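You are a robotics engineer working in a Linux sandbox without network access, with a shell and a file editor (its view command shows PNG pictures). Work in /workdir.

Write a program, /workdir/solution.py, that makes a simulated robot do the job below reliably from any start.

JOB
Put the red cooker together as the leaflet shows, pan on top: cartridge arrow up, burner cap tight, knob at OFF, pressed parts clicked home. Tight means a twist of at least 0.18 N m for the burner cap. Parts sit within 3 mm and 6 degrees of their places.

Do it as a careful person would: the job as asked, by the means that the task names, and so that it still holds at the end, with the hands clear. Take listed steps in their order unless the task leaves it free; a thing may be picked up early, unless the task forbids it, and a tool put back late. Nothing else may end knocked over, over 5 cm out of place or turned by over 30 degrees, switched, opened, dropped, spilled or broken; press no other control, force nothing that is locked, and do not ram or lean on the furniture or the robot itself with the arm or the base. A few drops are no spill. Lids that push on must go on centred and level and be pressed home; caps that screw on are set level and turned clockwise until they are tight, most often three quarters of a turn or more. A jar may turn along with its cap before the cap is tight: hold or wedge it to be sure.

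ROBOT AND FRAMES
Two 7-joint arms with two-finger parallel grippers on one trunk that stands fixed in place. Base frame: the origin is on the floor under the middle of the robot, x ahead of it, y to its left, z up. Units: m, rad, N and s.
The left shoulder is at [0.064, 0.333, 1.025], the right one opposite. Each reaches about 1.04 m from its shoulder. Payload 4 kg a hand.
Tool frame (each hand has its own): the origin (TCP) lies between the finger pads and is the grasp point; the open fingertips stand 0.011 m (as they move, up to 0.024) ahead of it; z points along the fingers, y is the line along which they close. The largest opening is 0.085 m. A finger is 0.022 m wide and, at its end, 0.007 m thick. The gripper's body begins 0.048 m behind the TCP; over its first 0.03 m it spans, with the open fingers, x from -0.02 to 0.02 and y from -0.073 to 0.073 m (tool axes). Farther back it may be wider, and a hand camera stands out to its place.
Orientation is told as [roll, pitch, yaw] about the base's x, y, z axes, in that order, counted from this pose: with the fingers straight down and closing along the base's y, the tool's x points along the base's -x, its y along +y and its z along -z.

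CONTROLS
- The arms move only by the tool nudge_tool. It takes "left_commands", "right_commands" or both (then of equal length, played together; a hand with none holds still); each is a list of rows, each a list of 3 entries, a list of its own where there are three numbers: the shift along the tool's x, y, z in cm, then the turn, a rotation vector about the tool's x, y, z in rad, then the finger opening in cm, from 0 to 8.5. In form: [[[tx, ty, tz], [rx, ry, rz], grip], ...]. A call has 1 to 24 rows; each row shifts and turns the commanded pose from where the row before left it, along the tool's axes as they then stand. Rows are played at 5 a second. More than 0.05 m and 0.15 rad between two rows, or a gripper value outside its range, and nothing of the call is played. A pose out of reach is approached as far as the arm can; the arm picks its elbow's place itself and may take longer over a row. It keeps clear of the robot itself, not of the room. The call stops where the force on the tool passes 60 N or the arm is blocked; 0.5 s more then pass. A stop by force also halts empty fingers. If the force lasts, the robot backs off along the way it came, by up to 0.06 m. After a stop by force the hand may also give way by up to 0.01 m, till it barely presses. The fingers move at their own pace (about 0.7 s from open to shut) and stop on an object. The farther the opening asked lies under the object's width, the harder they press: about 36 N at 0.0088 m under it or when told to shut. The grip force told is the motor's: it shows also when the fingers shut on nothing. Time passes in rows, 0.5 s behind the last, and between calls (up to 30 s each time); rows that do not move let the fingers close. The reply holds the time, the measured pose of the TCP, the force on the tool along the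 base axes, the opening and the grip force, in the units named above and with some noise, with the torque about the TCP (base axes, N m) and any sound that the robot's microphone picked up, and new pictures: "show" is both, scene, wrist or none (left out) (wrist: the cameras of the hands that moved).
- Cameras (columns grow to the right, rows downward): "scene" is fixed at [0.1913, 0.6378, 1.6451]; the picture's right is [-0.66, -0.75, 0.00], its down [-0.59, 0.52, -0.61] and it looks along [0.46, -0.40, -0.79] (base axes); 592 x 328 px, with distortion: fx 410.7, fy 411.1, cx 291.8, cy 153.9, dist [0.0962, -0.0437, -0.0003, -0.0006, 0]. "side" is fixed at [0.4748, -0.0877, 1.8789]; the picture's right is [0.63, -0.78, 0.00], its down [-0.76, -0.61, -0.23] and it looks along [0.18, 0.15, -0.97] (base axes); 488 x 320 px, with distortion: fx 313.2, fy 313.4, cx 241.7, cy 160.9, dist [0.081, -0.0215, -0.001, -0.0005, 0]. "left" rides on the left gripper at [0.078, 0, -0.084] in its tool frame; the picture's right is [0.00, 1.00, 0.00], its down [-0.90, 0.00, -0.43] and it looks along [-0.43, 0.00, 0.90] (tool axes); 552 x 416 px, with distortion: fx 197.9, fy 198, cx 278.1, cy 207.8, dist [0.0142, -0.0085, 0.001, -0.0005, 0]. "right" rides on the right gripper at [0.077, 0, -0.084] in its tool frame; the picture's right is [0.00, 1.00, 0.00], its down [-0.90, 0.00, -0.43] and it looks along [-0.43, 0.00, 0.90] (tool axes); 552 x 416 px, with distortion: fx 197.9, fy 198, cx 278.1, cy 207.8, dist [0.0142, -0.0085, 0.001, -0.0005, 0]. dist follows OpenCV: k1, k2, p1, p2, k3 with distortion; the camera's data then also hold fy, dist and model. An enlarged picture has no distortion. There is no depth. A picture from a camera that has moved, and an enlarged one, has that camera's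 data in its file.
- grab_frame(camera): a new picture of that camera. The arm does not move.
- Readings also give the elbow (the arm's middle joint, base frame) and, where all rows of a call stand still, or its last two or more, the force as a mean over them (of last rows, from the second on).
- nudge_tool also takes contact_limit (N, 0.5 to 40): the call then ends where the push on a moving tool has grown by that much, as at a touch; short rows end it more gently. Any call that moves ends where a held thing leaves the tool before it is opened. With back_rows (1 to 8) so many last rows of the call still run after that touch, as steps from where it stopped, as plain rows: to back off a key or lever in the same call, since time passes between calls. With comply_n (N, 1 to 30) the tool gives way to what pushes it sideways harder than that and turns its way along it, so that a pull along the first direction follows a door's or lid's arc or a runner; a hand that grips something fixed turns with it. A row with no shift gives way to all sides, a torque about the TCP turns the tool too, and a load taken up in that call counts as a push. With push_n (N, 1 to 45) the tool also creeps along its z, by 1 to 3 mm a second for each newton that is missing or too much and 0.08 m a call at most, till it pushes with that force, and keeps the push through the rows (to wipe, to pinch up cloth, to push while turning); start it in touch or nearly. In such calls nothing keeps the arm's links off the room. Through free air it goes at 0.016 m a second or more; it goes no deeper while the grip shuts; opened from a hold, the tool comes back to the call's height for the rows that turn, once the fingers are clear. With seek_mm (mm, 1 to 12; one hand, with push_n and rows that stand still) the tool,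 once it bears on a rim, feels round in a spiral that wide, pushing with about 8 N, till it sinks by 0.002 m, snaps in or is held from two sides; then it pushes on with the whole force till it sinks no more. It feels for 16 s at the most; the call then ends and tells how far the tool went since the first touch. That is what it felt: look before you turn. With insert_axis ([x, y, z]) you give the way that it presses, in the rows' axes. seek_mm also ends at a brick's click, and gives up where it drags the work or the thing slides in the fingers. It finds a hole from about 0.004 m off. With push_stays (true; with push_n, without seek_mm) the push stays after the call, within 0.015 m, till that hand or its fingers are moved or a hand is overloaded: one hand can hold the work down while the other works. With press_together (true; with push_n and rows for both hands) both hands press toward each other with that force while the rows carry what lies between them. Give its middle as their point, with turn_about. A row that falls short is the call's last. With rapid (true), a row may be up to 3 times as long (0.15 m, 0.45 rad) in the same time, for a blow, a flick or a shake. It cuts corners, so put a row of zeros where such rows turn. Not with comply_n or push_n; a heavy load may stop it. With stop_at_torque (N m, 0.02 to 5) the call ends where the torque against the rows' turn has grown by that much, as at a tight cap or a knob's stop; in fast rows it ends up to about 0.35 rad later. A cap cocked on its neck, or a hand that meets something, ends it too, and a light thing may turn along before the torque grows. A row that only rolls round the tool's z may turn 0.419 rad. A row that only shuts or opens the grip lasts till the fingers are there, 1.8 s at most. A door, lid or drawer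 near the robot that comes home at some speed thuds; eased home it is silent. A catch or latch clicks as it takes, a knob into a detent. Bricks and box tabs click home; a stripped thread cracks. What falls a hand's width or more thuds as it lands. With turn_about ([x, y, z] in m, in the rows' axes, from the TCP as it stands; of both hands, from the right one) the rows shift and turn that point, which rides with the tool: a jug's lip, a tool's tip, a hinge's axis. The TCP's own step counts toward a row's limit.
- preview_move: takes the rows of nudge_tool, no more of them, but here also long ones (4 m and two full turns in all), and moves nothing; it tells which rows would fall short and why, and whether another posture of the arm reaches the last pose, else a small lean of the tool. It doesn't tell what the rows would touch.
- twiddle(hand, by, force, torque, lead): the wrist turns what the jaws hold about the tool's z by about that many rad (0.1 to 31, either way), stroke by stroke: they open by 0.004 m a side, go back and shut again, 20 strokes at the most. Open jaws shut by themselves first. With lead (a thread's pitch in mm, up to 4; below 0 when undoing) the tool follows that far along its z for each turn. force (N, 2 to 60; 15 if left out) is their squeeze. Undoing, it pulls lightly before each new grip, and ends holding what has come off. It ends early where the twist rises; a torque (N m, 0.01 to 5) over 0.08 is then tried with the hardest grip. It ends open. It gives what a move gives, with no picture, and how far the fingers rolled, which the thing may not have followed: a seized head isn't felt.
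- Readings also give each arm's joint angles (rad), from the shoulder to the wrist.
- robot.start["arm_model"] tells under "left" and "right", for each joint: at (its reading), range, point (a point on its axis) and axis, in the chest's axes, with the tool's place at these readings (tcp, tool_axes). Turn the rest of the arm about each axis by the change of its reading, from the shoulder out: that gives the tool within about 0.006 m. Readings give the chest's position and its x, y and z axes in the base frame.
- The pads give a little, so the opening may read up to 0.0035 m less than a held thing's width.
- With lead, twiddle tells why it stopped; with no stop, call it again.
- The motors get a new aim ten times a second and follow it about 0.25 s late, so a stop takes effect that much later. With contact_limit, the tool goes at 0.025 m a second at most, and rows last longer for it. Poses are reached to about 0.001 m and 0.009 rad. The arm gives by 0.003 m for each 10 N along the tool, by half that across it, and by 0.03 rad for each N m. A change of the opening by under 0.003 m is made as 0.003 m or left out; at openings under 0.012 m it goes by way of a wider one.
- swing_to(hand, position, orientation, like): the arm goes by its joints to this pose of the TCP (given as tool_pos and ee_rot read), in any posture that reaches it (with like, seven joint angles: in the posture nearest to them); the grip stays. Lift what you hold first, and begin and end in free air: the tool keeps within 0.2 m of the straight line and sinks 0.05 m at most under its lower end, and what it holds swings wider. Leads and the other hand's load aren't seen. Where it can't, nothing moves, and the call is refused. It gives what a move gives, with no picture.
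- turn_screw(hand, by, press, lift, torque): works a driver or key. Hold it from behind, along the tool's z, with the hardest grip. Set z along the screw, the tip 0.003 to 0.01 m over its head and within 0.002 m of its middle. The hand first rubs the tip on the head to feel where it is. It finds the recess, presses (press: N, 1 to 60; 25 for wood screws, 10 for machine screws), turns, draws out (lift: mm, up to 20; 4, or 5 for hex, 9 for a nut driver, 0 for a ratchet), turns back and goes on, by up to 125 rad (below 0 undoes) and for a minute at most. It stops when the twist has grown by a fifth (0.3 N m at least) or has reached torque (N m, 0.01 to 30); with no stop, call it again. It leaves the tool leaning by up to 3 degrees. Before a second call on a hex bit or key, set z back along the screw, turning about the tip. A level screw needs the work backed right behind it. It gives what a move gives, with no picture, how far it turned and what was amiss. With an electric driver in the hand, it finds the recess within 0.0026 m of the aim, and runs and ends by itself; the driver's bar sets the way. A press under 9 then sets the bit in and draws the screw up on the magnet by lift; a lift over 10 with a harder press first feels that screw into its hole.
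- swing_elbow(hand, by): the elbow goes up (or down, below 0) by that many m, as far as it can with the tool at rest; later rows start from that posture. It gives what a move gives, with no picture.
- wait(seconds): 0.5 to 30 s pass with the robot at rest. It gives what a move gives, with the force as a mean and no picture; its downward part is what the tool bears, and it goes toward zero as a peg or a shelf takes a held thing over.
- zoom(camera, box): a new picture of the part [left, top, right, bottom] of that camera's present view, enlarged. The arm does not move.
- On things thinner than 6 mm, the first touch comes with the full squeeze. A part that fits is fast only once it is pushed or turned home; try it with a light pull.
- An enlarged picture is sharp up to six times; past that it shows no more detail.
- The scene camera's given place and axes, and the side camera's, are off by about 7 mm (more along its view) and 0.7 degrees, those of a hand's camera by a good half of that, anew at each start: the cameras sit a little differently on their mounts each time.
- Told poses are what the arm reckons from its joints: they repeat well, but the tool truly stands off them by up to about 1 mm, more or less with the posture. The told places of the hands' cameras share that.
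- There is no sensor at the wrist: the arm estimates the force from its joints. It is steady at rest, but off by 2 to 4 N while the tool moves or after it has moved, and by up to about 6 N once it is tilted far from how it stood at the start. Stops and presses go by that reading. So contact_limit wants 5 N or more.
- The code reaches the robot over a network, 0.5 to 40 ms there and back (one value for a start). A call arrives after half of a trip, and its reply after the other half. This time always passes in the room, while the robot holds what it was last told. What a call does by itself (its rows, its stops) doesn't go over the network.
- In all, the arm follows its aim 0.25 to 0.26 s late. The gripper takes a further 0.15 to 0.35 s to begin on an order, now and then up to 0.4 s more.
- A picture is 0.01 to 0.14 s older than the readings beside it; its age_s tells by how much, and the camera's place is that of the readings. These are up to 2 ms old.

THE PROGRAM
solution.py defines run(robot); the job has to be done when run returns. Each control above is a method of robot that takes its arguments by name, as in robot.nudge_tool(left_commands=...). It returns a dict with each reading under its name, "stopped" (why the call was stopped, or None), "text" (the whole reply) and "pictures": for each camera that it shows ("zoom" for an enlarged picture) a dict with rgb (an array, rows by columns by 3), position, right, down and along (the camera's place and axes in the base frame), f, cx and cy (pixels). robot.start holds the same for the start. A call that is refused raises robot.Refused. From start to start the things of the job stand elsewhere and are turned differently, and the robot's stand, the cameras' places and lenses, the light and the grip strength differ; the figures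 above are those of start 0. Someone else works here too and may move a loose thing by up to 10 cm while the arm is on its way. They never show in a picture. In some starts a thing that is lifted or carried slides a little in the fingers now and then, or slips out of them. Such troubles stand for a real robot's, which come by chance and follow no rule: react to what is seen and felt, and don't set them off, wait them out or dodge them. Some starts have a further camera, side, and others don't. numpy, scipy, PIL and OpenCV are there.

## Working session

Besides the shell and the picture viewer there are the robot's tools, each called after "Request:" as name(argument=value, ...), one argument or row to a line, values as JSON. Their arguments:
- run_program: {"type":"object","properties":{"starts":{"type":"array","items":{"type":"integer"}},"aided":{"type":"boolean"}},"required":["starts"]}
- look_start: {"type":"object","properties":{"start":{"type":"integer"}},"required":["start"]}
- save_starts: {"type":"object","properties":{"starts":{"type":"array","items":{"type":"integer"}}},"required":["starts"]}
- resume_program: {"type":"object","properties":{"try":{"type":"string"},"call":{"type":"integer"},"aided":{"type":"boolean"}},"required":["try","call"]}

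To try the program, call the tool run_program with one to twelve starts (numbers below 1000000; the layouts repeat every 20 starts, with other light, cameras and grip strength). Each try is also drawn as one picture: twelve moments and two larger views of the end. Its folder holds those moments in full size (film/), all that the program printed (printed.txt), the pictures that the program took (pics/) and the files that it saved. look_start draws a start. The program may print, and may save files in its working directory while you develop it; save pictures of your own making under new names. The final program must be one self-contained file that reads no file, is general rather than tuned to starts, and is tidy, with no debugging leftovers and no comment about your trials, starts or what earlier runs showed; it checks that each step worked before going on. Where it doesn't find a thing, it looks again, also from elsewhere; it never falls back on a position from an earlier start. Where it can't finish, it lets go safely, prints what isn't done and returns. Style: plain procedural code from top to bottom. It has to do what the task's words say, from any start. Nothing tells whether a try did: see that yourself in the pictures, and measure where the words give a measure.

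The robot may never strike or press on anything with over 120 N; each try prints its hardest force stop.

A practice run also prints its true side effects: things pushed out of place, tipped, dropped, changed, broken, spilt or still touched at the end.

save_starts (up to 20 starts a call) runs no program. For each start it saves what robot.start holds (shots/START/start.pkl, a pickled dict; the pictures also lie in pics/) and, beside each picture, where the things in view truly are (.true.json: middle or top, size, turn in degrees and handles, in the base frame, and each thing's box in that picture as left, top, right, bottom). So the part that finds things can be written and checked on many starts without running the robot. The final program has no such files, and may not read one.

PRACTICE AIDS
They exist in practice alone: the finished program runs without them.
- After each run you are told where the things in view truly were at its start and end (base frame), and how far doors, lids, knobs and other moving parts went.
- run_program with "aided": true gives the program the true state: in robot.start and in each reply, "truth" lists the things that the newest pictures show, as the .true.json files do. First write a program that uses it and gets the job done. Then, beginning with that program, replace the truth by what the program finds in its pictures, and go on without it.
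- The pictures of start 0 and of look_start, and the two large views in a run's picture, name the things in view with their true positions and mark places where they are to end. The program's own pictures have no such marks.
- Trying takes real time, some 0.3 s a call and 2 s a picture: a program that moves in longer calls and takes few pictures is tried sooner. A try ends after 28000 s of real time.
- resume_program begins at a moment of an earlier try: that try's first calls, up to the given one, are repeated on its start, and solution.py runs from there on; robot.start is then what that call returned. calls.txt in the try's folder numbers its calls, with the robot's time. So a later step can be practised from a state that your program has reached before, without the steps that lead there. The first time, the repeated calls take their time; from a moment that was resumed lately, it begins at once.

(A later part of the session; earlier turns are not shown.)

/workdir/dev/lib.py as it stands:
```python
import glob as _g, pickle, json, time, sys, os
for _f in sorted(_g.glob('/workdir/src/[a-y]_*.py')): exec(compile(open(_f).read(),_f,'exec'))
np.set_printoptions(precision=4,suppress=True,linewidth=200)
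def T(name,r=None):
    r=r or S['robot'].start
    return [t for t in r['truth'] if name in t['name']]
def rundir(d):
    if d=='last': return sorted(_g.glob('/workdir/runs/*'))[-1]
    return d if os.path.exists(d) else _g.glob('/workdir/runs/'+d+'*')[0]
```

```bash
cd /workdir && dev/lg 024_201 && dev/lg 024_206 && dev/lg 024_209
```

```text
 32 spot case 684.8 75.0 750.8 -0.1 0.2 0.0 0.76 7s
 39 mount left 0.8 -3.3 4.9 0.0 0.2 0.1 case 685.8 75.0 752.5 -0.0 -0.0 0.0
 47 mount right -6.6 -2.3 8.3 -0.2 0.2 -0.2 case 684.6 75.3 750.8 -0.0 -0.0 0.0
 47 spot plate 750.2 501.1 750.7 -0.3 -0.3 73.5 0.75 3s
 47 spot hood 760.1 -165.6 751.8 0.3 -0.0 179.8 0.76 4s
 47 spot cartridge 599.4 -115.7 786.1 -51.4 -89.0 141.4 0.7 3s
 47 spot pan 796.6 -386.9 769.1 -16.8 32.9 -160.9 0.71 28s
 47 spot drum 567.0 541.1 752.0 2.9 -0.1 -8.0 0.79 5s
 47 spot cap 575.1 415.4 751.3 0.2 3.6 3.2 0.76 2s
 47 spot knob 505.7 344.6 754.9 -108.0 -84.0 100.6 0.58 16s
 47 spot lever 580.2 255.5 759.7 171.5 -86.8 70.9 0.51 3s
 47 spot pin 486.7 17.6 746.8 2.8 -82.1 146.0 0.78 5s
 47 ===== stock call 47 t=73 real 152
 52 best pin 486.2 17.9 744.8 -19.5 -78.0 169.6 |case -198.5 -57.3 -6.0 -19.5 -78.0 169.7 0.76 0.54 1s pic 1
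 52 PLAN pin ('right', 'seat', 'cost 5.2', 'tilt 55', 'w 12/38/28', 'lean 24') 1s
 59 took pin True w 12.1 t=124
 60 {cl14} F [-1.4 0.9 0.5] w 12.1 | 
 61 hold pin True w 12.1 shift [1.1 0.3 0.3] turn [-0.4 0. 2.2] 0.52 0.53 0.52 0.52 0.52 pic 2
 63 hold pin True w 12.1 shift [-0.1 -0. 0.2] turn [-0.1 0.2 0.4] 0.48 0.47 0.47 0.46 0.47 pic 3
 65 case True moved 0.6 -0.0 0.7 0.0 0.0 -0.1 to [685.2 75.2 751.5] 0.61 pic 4
 68 {cl6} F [-1.3 2.1 -0.5] w 12.1 | row 6 : TOUCH
 68 NOTE touch pin 5.7
 69 {'push_n': 10, 'seek_mm': 4} F [-1.5 12.4 7.7] w 12.1 | the right tool went since the first touch: [0.0001, 0.0, -0.0017]
 70 {cl6} F [-1.4 2.5 0.6] w 12.1 | row 4 : TOUCH
 70 NOTE sought pin -1.0 [0.2 0.1]
 71 {cl20} F [-2. 2.1 -0.1] w 12.1 | heard: snap row 8 : TOUCH
 71 NOTE fastened pin True -2.5
 82 best pin 649.2 130.2 792.4 -0.2 0.4 176.3 |case -36.1 54.9 40.9 -0.2 0.4 176.4 0.60 0.53 0s pic 5
 82 case True moved 0.5 -0.2 0.5 -0.0 -0.0 0.2 to [685.7 75. 752.1] 0.69 pic 6
 82 home? pin True [0.2 0.1 0.5]
 82 ===== pin True call 82 t=176 real 302
 87 best drum 565.8 539.0 751.9 -0.5 1.1 -5.8 |case -119.0 464.3 -0.1 -0.5 1.1 -5.9 0.68 0s pic 7
 87 PLAN drum ('left', 'seat', 'cost 0.0', 'tilt 0', 'w 52/68/68', 'lean 1') 0s
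 95 took drum True w 52.0 t=196
 96 {cl14} F [ 0.2 -2.7 -2.8] w 52.0 | 
 97 hold drum True w 52.0 shift [ 0.1 -0. 0.2] turn [-0.1 -0.3 0.1] 0.55 0.56 0.56 0.56 0.56 pic 8
 99 hold drum True w 52.0 shift [ 0.2 0. -0.2] turn [-0.2 0.1 0.1] 0.80 0.80 0.80 0.80 0.80 pic 9
 101 case True moved -0.7 0.1 0.2 0.0 0.0 -0.1 to [685. 75.1 752.2] 0.61 pic 10
 105 {cl6} F [ 0.2 -0.5 1.3] w 52.0 | row 17 : TOUCH
 105 NOTE touch drum 0.9
 105 NOTE fastened drum None 0.9
 114 best drum 685.3 129.6 798.0 -0.1 0.1 130.1 |case 0.4 54.5 45.8 -0.1 0.1 130.0 0.78 0s pic 11
 114 case True moved 0.3 -0.0 -0.1 0.0 -0.0 0.0 to [685.3 75.1 752.1] 0.68 pic 12
 114 home? drum True [0.5 0.4 0.2]
 114 ===== drum True call 114 t=219 real 361
 119 best cap 575.6 415.1 752.6 0.4 1.2 -4.1 |case -109.3 340.2 0.4 0.4 1.2 -4.2 0.67 0s pic 13
 119 PLAN cap ('left', 'seat', 'cost 0.8', 'tilt 0', 'w 56/72/72', 'lean 1') 1s
 127 took cap True w 55.6 t=240
 128 {cl14} F [ 0.6 -1.1 -2.4] w 55.6 | 
 129 hold cap True w 55.6 shift [-0. 0. 0.2] turn [-0. 0.5 -0.1] 0.66 0.67 0.67 0.67 0.67 pic 14
 131 hold cap True w 55.6 shift [ 0.3 -0.1 -0.2] turn [ 0.1 -0.5 0.1] 0.74 0.73 0.73 0.73 0.73 pic 15
 133 case True moved -0.0 -0.7 0.6 0.0 0.0 -0.1 to [685.3 74.3 752.8] 0.65 pic 16
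 137 {cl6} F [ 0.9 -2.2 3.2] w 55.6 | row 6 : TOUCH
 137 NOTE touch cap 3.8
 162 twiddle F [1.7 0.2 0. ] w 69.2 | fingers rolled: 0.035 strokes: 2 stopped: the twist at the wrist rose to the torque asked for
 162 screwed True -0.5 56.0 101.2 179.8 -0.2 39.8
 162 NOTE fastened cap True 6.6
 171 best cap 684.7 130.0 824.8 -0.3 -0.4 -146.4 |case -0.6 55.7 72.0 -0.3 -0.4 -146.4 0.67 0s pic 17
 171 case True moved 0.0 0.7 -0.2 -0.0 0.0 0.3 to [685.3 75. 752.5] 0.68 pic 18
 171 home? cap True [0.2 0.8 0.4]
 171 ===== cap True call 171 t=403 real 664
 176 best plate 749.3 500.2 752.0 -0.3 -0.2 73.4 |case 66.5 424.8 -0.5 -0.3 -0.2 73.1 0.71 0s pic 19
 176 PLAN plate ('left', 'seat', 'cost 0.0', 'tilt 0', 'w 11/27/27', 'lean 0') 0s
 184 took plate True w 10.9 t=424
 185 {cl14} F [ 1.4 -1.2 -3.7] w 10.9 | 
 186 hold plate True w 10.9 shift [-0.1 0.1 0.2] turn [ 0. -0.3 -0.1] 0.66 0.66 0.66 0.39 0.43 pic 20
 190 hold plate True w 10.9 shift [-0.3 0.3 -0.1] turn [0.1 0.1 0.2] 0.64 0.66 0.66 0.38 0.46 pic 21
 191 case True moved 0.0 -0.0 0.3 -0.0 0.0 0.1 to [685.3 75. 752.8] 0.33 pic 22
 195 {cl6} F [ 1.1 -0.8 1.3] w 10.9 | row 18 : TOUCH
 195 NOTE touch plate -0.8
 195 NOTE fastened plate None -0.8
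 204 best plate 685.4 130.2 802.5 -0.1 -0.5 -179.6 |case 0.5 55.2 49.7 -0.1 -0.5 180.0 0.70 1s pic 23
 204 case True moved -0.4 0.6 -0.4 0.0 0.0 -0.1 to [684.9 75.6 752.4] 0.62 pic 24
 204 home? plate True [1. 0. 0.5]
 204 ===== plate True call 204 t=449 real 721
 209 best prong 1 680.6 285.5 752.1 -0.2 -0.4 -89.9 |case -3.1 209.9 -0.3 -0.2 -0.4 -90.2 0.68 0.38 1s pic 25
 209 PLAN prong 1 ('left', 'seat', 'cost 0.2', 'tilt 10', 'w 4/20/20', 'lean 10') 0s
 217 took prong 1 True w 4.1 t=470
 218 {cl14} F [ 1.4 -0.2 -0.6] w 4.1 | 
 219 hold prong 1 True w 4.1 shift [-0.5 -0.1 -0.2] turn [-0.2 -0.3 -0.2] 0.59 0.59 0.51 0.39 0.42 pic 26
 222 hold prong 1 True w 4.1 shift [ 0. 0.1 -0.2] turn [ 0. -0.2 0.1] 0.55 0.54 0.55 0.47 0.40 pic 27
 224 case True moved -0.2 -0.4 0.4 0.0 -0.0 -0.0 to [684.8 75.2 752.8] 0.52 pic 28
 228 {cl6} F [ 0.9 -0.5 0.8] w 4.1 | row 8 : TOUCH
 228 NOTE touch prong 1 0.2
 228 NOTE fastened prong 1 None 0.2
 237 best prong 1 732.9 178.2 805.6 -0.3 -0.2 45.1 |case 48.7 102.8 52.8 -0.3 -0.2 44.8 0.79 0.43 1s pic 29
 237 case True moved 0.5 0.4 -0.4 -0.0 -0.0 0.2 to [685.2 75.6 752.5] 0.61 pic 30
 237 home? prong 1 True [0.3 0.4 1. ]
 237 ===== prong 1 True call 237 t=495 real 784
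 242 best prong 2 725.2 286.0 752.1 -0.2 -0.2 -89.9 |case 42.0 210.0 -0.4 -0.2 -0.2 -90.5 0.69 0.39 1s pic 31
 242 PLAN prong 2 ('left', 'seat', 'cost 0.0', 'tilt 0', 'w 4/20/20', 'lean 0') 0s
 250 took prong 2 True w 4.1 t=514
 251 {cl14} F [ 0.4 0.6 -1.3] w 4.1 | 
 252 hold prong 2 True w 4.1 shift [-0.1 -0. -0.3] turn [-0.3 0.2 0.3] 0.61 0.62 0.62 0.62 0.63 pic 32
 254 hold prong 2 True w 4.1 shift [ 0.2 -0.1 -0.2] turn [ 0.1 -0. -0.2] 0.72 0.72 0.72 0.73 0.73 pic 33
 256 case True moved -0.2 0.0 -0.2 0.0 0.0 0.0 to [685.1 75.6 752.3] 0.59 pic 34
 258 {cl6} F [ 0.5 -0.4 1.2] w 4.1 | row 8 : TOUCH
 258 NOTE touch prong 2 -0.3
 258 NOTE fastened prong 2 None -0.3
 267 best prong 2 637.3 176.8 805.3 -0.1 0.1 135.5 |case -46.8 101.7 53.0 -0.1 0.1 134.9 0.81 0.45 1s pic 35
 267 case True moved 0.4 -0.4 -0.2 -0.0 -0.0 -0.0 to [685.4 75.2 752.1] 0.58 pic 36
 267 home? prong 2 True [ 0.9 -0.3 0.7]
 267 ===== prong 2 True call 267 t=537 real 850
 272 best prong 3 770.4 286.2 752.0 0.1 -0.0 -90.1 |case 87.1 210.1 -0.0 0.1 -0.0 -90.7 0.75 0.43 1s pic 37
 272 PLAN prong 3 ('left', 'seat', 'cost 0.3', 'tilt 0', 'w 4/21/20', 'lean 3') 0s
 280 took prong 3 True w 4.1 t=559
 281 {cl14} F [ 1.6 -0.5 -1.6] w 4.1 | 
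 282 hold prong 3 True w 4.1 shift [-0.1 -0.2 -0.3] turn [-0. 0.1 0.3] 0.62 0.62 0.62 0.64 0.51 pic 38
 284 hold prong 3 True w 4.1 shift [ 0.2 0.1 -0.2] turn [-0.3 -0.3 0. ] 0.60 0.61 0.43 0.45 0.61 pic 39
 286 case True moved -0.1 -0.1 0.5 0.0 0.0 0.0 to [685.3 75.2 752.6] 0.56 pic 40
 290 {cl6} F [ 1. -0.7 2.9] w 4.1 | row 8 : TOUCH
 290 NOTE touch prong 3 -0.2
 290 NOTE fastened prong 3 None -0.2
 299 best prong 3 639.1 81.6 805.5 0.3 0.1 -134.0 |case -46.2 6.9 53.0 0.3 0.1 -134.6 0.80 0.59 1s pic 41
 299 case True moved 0.2 -0.2 -0.1 0.0 -0.0 -0.2 to [685.5 75. 752.5] 0.62 pic 42
 299 home? prong 3 True [ 0.2 -0.4 0.9]
 299 ===== prong 3 True call 299 t=581 real 920
 304 best prong 4 815.4 286.2 752.3 -0.0 -0.0 -90.2 |case 131.4 210.2 -0.2 -0.0 -0.0 -90.6 0.67 0.38 1s pic 43
 304 PLAN prong 4 ('left', 'seat', 'cost 1.3', 'tilt 10', 'w 4/24/20', 'lean 13') 0s
 312 took prong 4 True w 4.4 t=603
 313 {cl14} F [-0.5 -0.6 1.1] w 4.1 | row 6 : TOUCH
 314 hold prong 4 True w 4.1 shift [ 0.1 -0.2 -0.1] turn [-0.6 0.5 0.3] 0.51 0.53 0.47 0.46 0.42 pic 44
 315 {cl5} F [ 0.5 -1. 1.2] w 4.4 | row 3 : TOUCH
 322 best prong 4 816.1 286.4 752.4 5.8 0.1 -90.0 |case 132.1 210.4 -0.2 5.8 0.1 -90.4 0.67 0.40 1s pic 45
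 322 PLAN prong 4 ('left', 'seat', 'cost 0.9', 'tilt 10', 'w 4/21/20', 'lean 13') 0s
 330 took prong 4 True w 4.4 t=628
 331 {cl14} F [4.8 0.4 1.5] w 4.4 | row 5 : TOUCH
 332 hold prong 4 True w 4.4 shift [ 0.2 -0.1 -0.1] turn [-0.8 0.6 0.2] 0.52 0.55 0.52 0.41 0.33 pic 46
 333 {cl5} F [4.6 0.5 2. ] w 4.1 | row 4 : TOUCH
 340 best prong 4 816.0 286.1 752.3 5.9 0.1 -90.1 |case 132.0 210.1 -0.2 5.8 0.1 -90.5 0.69 0.40 1s pic 47
 340 PLAN prong 4 ('left', 'seat', 'cost 0.9', 'tilt 10', 'w 4/21/20', 'lean 13') 0s
 348 took prong 4 True w 4.4 t=652
 349 {cl14} F [ 3.5 -1.1 2.8] w 4.1 | row 5 : TOUCH
 350 hold prong 4 True w 4.1 shift [ 0.1 -0.2 -0.1] turn [-0.6 0.5 0.2] 0.50 0.50 0.54 0.53 0.41 pic 48
 351 {cl5} F [ 1.7 -0.8 2.7] w 4.1 | row 4 : TOUCH
 358 best prong 4 815.9 286.5 752.1 5.9 0.3 -90.1 |case 131.9 210.5 -0.4 5.9 0.3 -90.5 0.67 0.40 1s pic 49
 358 PLAN prong 4 ('left', 'seat', 'cost 0.9', 'tilt 10', 'w 4/21/20', 'lean 13') 0s
 364 took prong 4 True w 4.4 t=675
 365 {cl14} F [ 4.2 -0.3 1.7] w 4.4 | row 4 : TOUCH
 366 hold prong 4 True w 4.4 shift [ 0.1 -0.2 -0.1] turn [-0.7 0.6 0.2] 0.50 0.52 0.52 0.45 0.49 pic 50
 367 {cl5} F [3.5 0.2 1.6] w 4.1 | row 5 : TOUCH
 374 best prong 4 815.9 286.3 752.4 5.9 0.1 -90.0 |case 131.9 210.3 -0.1 5.9 0.1 -90.4 0.68 0.40 1s pic 51
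 374 PLAN prong 4 ('left', 'seat', 'cost 0.9', 'tilt 10', 'w 4/21/20', 'lean 13') 0s
 382 took prong 4 True w 4.4 t=700
 383 {cl14} F [ 3.7 -0.7 2. ] w 4.1 | row 4 : TOUCH
 384 hold prong 4 True w 4.1 shift [-0. -0.2 -0.2] turn [-0.6 0.6 0.2] 0.51 0.53 0.52 0.43 0.41 pic 52
 385 {cl5} F [ 3.6 -0.6 1.2] w 4.1 | row 5 : TOUCH
 392 best prong 4 815.5 286.2 752.6 6.0 0.1 -90.1 |case 131.5 210.3 0.1 6.0 0.1 -90.5 0.68 0.39 1s pic 53
 392 PLAN prong 4 ('left', 'seat', 'cost 0.9', 'tilt 10', 'w 4/21/20', 'lean 13') 0s
 400 took prong 4 True w 4.4 t=725
 401 {cl14} F [ 4.9 -1. 1.1] w 4.4 | row 4 : TOUCH
 402 hold prong 4 True w 4.4 shift [ 0.1 -0.2 -0.1] turn [-0.8 0.3 0.2] 0.53 0.55 0.48 0.42 0.42 pic 54
 403 {cl5} F [ 4.7 -1.2 1.8] w 4.4 | row 4 : TOUCH
 410 best prong 4 815.3 286.4 752.7 5.9 0.2 -90.1 |case 131.3 210.4 0.2 5.9 0.2 -90.5 0.68 0.40 1s pic 55
 410 PLAN prong 4 ('left', 'seat', 'cost 0.9', 'tilt 10', 'w 4/21/20', 'lean 13') 0s
 416 took prong 4 True w 4.4 t=748
 417 {cl14} F [ 2.7 -0.1 1.5] w 4.4 | row 5 : TOUCH
 418 hold prong 4 True w 4.4 shift [-0. -0.1 -0.2] turn [-0.8 0.5 0.2] 0.53 0.46 0.51 0.41 0.39 pic 56
 419 {cl5} F [ 2.6 -0.6 1.8] w 4.1 | row 4 : TOUCH
 426 best prong 4 815.1 286.0 752.3 5.6 -0.2 -89.8 |case 131.1 210.0 -0.2 5.6 -0.2 -90.3 0.79 0.58 1s pic 57
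 426 PLAN prong 4 ('left', 'seat', 'cost 0.9', 'tilt 10', 'w 4/21/20', 'lean 13') 0s
 434 took prong 4 True w 4.4 t=774
 435 {cl14} F [ 5.4 -0.9 1.9] w 4.1 | row 5 : TOUCH
 436 hold prong 4 True w 4.1 shift [ 0.1 -0.2 -0.1] turn [-0.6 0.4 0.2] 0.53 0.54 0.51 0.45 0.41 pic 58
 437 {cl5} F [ 4.5 -0.7 2.3] w 4.1 | row 4 : TOUCH
 444 best prong 4 815.0 286.0 752.3 5.9 0.0 -90.0 |case 131.0 210.0 -0.2 5.9 0.0 -90.4 0.68 0.39 1s pic 59
 444 PLAN prong 4 ('left', 'seat', 'cost 0.9', 'tilt 10', 'w 4/21/20', 'lean 13') 0s
 452 took prong 4 True w 4.4 t=799
 453 {cl14} F [ 3.3 -0.1 2.2] w 4.4 | row 4 : TOUCH
 454 hold prong 4 True w 4.4 shift [ 0. -0.2 -0.1] turn [-0.7 0.5 0.2] 0.53 0.46 0.46 0.41 0.42 pic 60
 455 {cl5} F [ 3.4 -0.1 2.2] w 4.4 | row 4 : TOUCH
 462 best prong 4 815.2 286.1 752.5 5.6 -0.2 -89.8 |case 131.2 210.1 -0.1 5.6 -0.2 -90.2 0.80 0.65 1s pic 61
 462 PLAN prong 4 ('left', 'seat', 'cost 0.9', 'tilt 10', 'w 4/21/20', 'lean 13') 0s
 468 took prong 4 True w 4.4 t=824
 469 {cl14} F [4.6 0. 0.9] w 4.1 | row 5 : TOUCH
 470 hold prong 4 True w 4.1 shift [ 0.1 -0.2 -0.1] turn [-0.5 0.3 0.2] 0.50 0.47 0.51 0.46 0.39 pic 62
 471 {cl5} F [4. 0.2 0.7] w 4.1 | row 5 : TOUCH
 473 ===== prong 4 False call 473 t=829 real 1245
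 474 END real 1248 cpu 82 mem 288
 32 spot case 690.6 80.0 750.9 -0.1 0.3 -0.5 0.76 7s
 39 mount left -3.0 -2.6 2.1 -0.0 -0.0 -0.2 case 690.8 80.0 751.3 -0.0 0.0 -0.5
 47 mount right -2.1 2.4 -2.9 0.5 0.1 -0.1 case 690.3 80.3 751.7 -0.0 0.0 -0.5
 47 spot plate 771.7 514.4 749.8 -0.5 -0.4 22.4 0.73 2s
 47 spot hood 763.6 -160.0 751.2 0.0 0.0 179.5 0.79 4s
 47 spot cartridge 604.2 -109.9 785.9 -68.3 -87.5 157.9 0.56 3s
 47 spot pan 739.3 -321.7 752.0 -0.5 0.3 -72.4 0.51 29s
 47 spot drum 521.3 563.0 745.3 -13.1 -3.7 -4.2 0.69 5s
 47 spot cap 584.0 420.1 751.6 0.0 2.5 -4.1 0.73 2s
 47 spot knob 518.3 233.6 745.5 -22.9 12.3 115.5 0.6 14s
 47 spot lever 516.5 93.0 748.9 -2.7 -88.3 92.6 0.64 3s
 47 spot pin 924.9 -81.7 746.2 -1.9 -89.9 91.7 0.49 6s
 47 ===== stock call 47 t=70 real 149
 52 best pin 950.1 -75.3 725.4 178.6 -83.8 -178.0 |case 261.0 -153.5 -26.3 178.5 -83.8 -177.4 0.49 0.43 0s pic 1
 52 PLAN pin None 4s
 52 ===== pin False call 52 t=106 real 181
 53 END real 189 cpu 45 mem 286
 32 spot case 677.7 125.3 751.7 -0.1 0.1 0.7 0.72 6s
 39 mount left 1.3 2.6 2.9 0.1 -0.3 -0.0 case 677.4 125.0 751.8 -0.0 -0.0 0.8
 46 mount right 1.1 -1.6 -0.7 -0.0 0.2 -0.2 case 677.3 125.5 752.4 -0.0 -0.0 0.8
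 46 spot plate 733.6 490.7 751.1 0.1 -0.4 0.7 0.71 3s
 46 spot hood 756.1 -113.4 752.1 0.1 0.4 -179.3 0.8 4s
 46 spot cartridge 594.6 -66.5 785.8 -46.8 -88.9 137.4 0.69 4s
 46 spot pan 817.8 -293.8 752.2 -0.0 0.0 -157.5 0.7 30s
 46 spot drum 554.8 594.9 748.8 -22.0 -2.0 -1.3 0.62 6s
 46 spot cap 510.8 457.5 751.3 -1.1 2.7 -2.9 0.71 2s
 46 spot knob 581.4 392.1 751.8 0.3 0.4 -43.2 0.56 20s
 46 spot lever 552.9 327.3 759.9 -37.0 -89.7 -80.2 0.45 1s
 46 spot pin 703.0 352.7 756.6 8.3 -86.4 44.0 0.59 4s
 46 ===== stock call 46 t=72 real 157
 52 best pin 702.1 352.9 758.3 90.0 -84.5 -36.4 |case 27.8 227.0 6.0 90.1 -84.5 -37.3 0.57 0.43 0s pic 1
 52 PLAN pin None 5s
 52 ===== pin False call 52 t=116 real 196
 53 END real 202 cpu 53 mem 291
```

```bash
cd /workdir && grep "spark pin" dev/all.txt | cut -c1-75 | nl -v0 && cat dev/pics.py dev/rv.py && python3 - <<'EOF'
import cv2,numpy as np,glob
a=cv2.imread(glob.glob('runs/024_start206/dbg/001*')[0]); b=cv2.imread(glob.glob('runs/024_start209/dbg/001*')[0])
cv2.imwrite('v/a.jpg',np.vstack([a,b]))
EOF
```

```text
     0	    spark pin [0.533, 0.073, 0.758] [0.012, 0.012, 0.04] -138.0 90 [0.752, 
     1	    spark pin [0.503, 0.008, 0.749] [0.012, 0.012, 0.04] -169.0 79 [0.739, 
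     2	    spark pin [0.516, 0.235, 0.75] [0.012, 0.012, 0.04] -113.0 78 [0.737, 0
     3	    spark pin [0.634, 0.341, 0.758] [0.012, 0.012, 0.04] -149.0 90 [0.752, 
     4	    spark pin [0.65, 0.334, 0.758] [0.012, 0.012, 0.04] 164.0 90 [0.751, 0.
     5	    spark pin [0.613, 0.251, 0.758] [0.012, 0.012, 0.04] -129.0 90 [0.751, 
     6	    spark pin [0.846, 0.268, 0.758] [0.012, 0.012, 0.04] 144.0 90 [0.751, 0
     7	    spark pin [0.624, 0.269, 0.758] [0.012, 0.012, 0.04] -91.0 90 [0.751, 0
     8	    spark pin [0.542, 0.309, 0.758] [0.012, 0.012, 0.04] -87.0 90 [0.752, 0
     9	    spark pin [0.69, 0.337, 0.758] [0.012, 0.012, 0.04] 151.0 90 [0.752, 0.
    10	    spark pin [0.576, 0.321, 0.758] [0.012, 0.012, 0.04] 162.0 90 [0.751, 0
    11	    spark pin [0.519, 0.102, 0.758] [0.012, 0.012, 0.04] 147.0 90 [0.751, 0
    12	    spark pin [0.504, 0.098, 0.746] [0.012, 0.012, 0.04] -20.0 90 [0.74, 0.
    13	    spark pin [0.514, 0.102, 0.758] [0.012, 0.012, 0.04] 59.0 90 [0.751, 0.
    14	    spark pin [0.502, 0.206, 0.746] [0.012, 0.012, 0.04] 171.0 90 [0.739, 0
    15	    spark pin [0.659, 0.284, 0.758] [0.012, 0.012, 0.04] -127.0 90 [0.751, 
    16	    spark pin [0.526, 0.172, 0.758] [0.012, 0.012, 0.04] 15.0 90 [0.751, 0.
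    17	    spark pin [0.623, 0.283, 0.758] [0.012, 0.012, 0.04] -146.0 90 [0.751, 
    18	    spark pin [0.561, 0.251, 0.758] [0.012, 0.012, 0.04] 158.0 90 [0.751, 0
    19	    spark pin [0.502, 0.051, 0.746] [0.012, 0.012, 0.04] -155.0 90 [0.738, 
import sys,glob,cv2,numpy as np
exec(open('/workdir/dev/viz.py').read())
# pics.py cols scale run:n,n,n ...   (debug pictures, split into single views)
ims=[]
for a in sys.argv[3:]:
    r,ns=a.split(':'); d=glob.glob('/workdir/runs/'+r.replace('_','_start'))[0]
    for n in ns.split(','):
        part=None
        if n[-1] in 'abc': part='abc'.index(n[-1]); n=n[:-1]
        im=cv2.imread(glob.glob(f'{d}/dbg/{int(n):03d}_*')[0]); k=max(round(im.shape[1]/552),1); w=im.shape[1]//k
        ims+=[im[:,i*w:(i+1)*w] for i in range(k) if part in(None,i)]
sheet(ims,int(sys.argv[1]),k=float(sys.argv[2]))
exec(open('/workdir/dev/lib.py').read()); exec(open('/workdir/dev/viz.py').read())
import warnings; warnings.filterwarnings('ignore')
def rv(run,n):
    v=pickle.load(open(_g.glob(f"/workdir/runs/{run.replace('_','_start')}/views/{n:04d}.pkl")[0],'rb')); S.update(v.pop('S')); [S['where'].pop(k,0) for k in S['seated']]; join_up(); v['rgb']=cv2.imdecode(v['rgb'],1); return v
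def rvs(run,lo,hi):
    ns=[int(f[-8:-4]) for f in sorted(_g.glob(f"/workdir/runs/{run.replace('_','_start')}/views/*.pkl"))]
    return [rv(run,n) for n in ns if lo<=n<=hi]
def state(run,n=None):
    fs=sorted(_g.glob(f"/workdir/runs/{run.replace('_','_start')}/state_*.pkl"),key=lambda f:int(f.split('_')[-1][:-4]))
    S.update(pickle.load(open(fs[-1] if n is None else [f for f in fs if f.endswith(f'_{n}.pkl')][0],'rb'))); [S['where'].pop(k,0) for k in S['seated']]; join_up()
def pose6(*a): return frame(np.array(a[:3])*MM,Rotation.from_euler('xyz',np.array(a[3:])*DEG).as_matrix())
def sideview(v,P,ur,vr,k,grid=5):
    e=carry(inverse(P),camera_pose(v)[:3,3]); return ortho(v,P@spin(bearing(e)),ur,vr,k,grid,ax=(1,2),flip=(1,-1))
```

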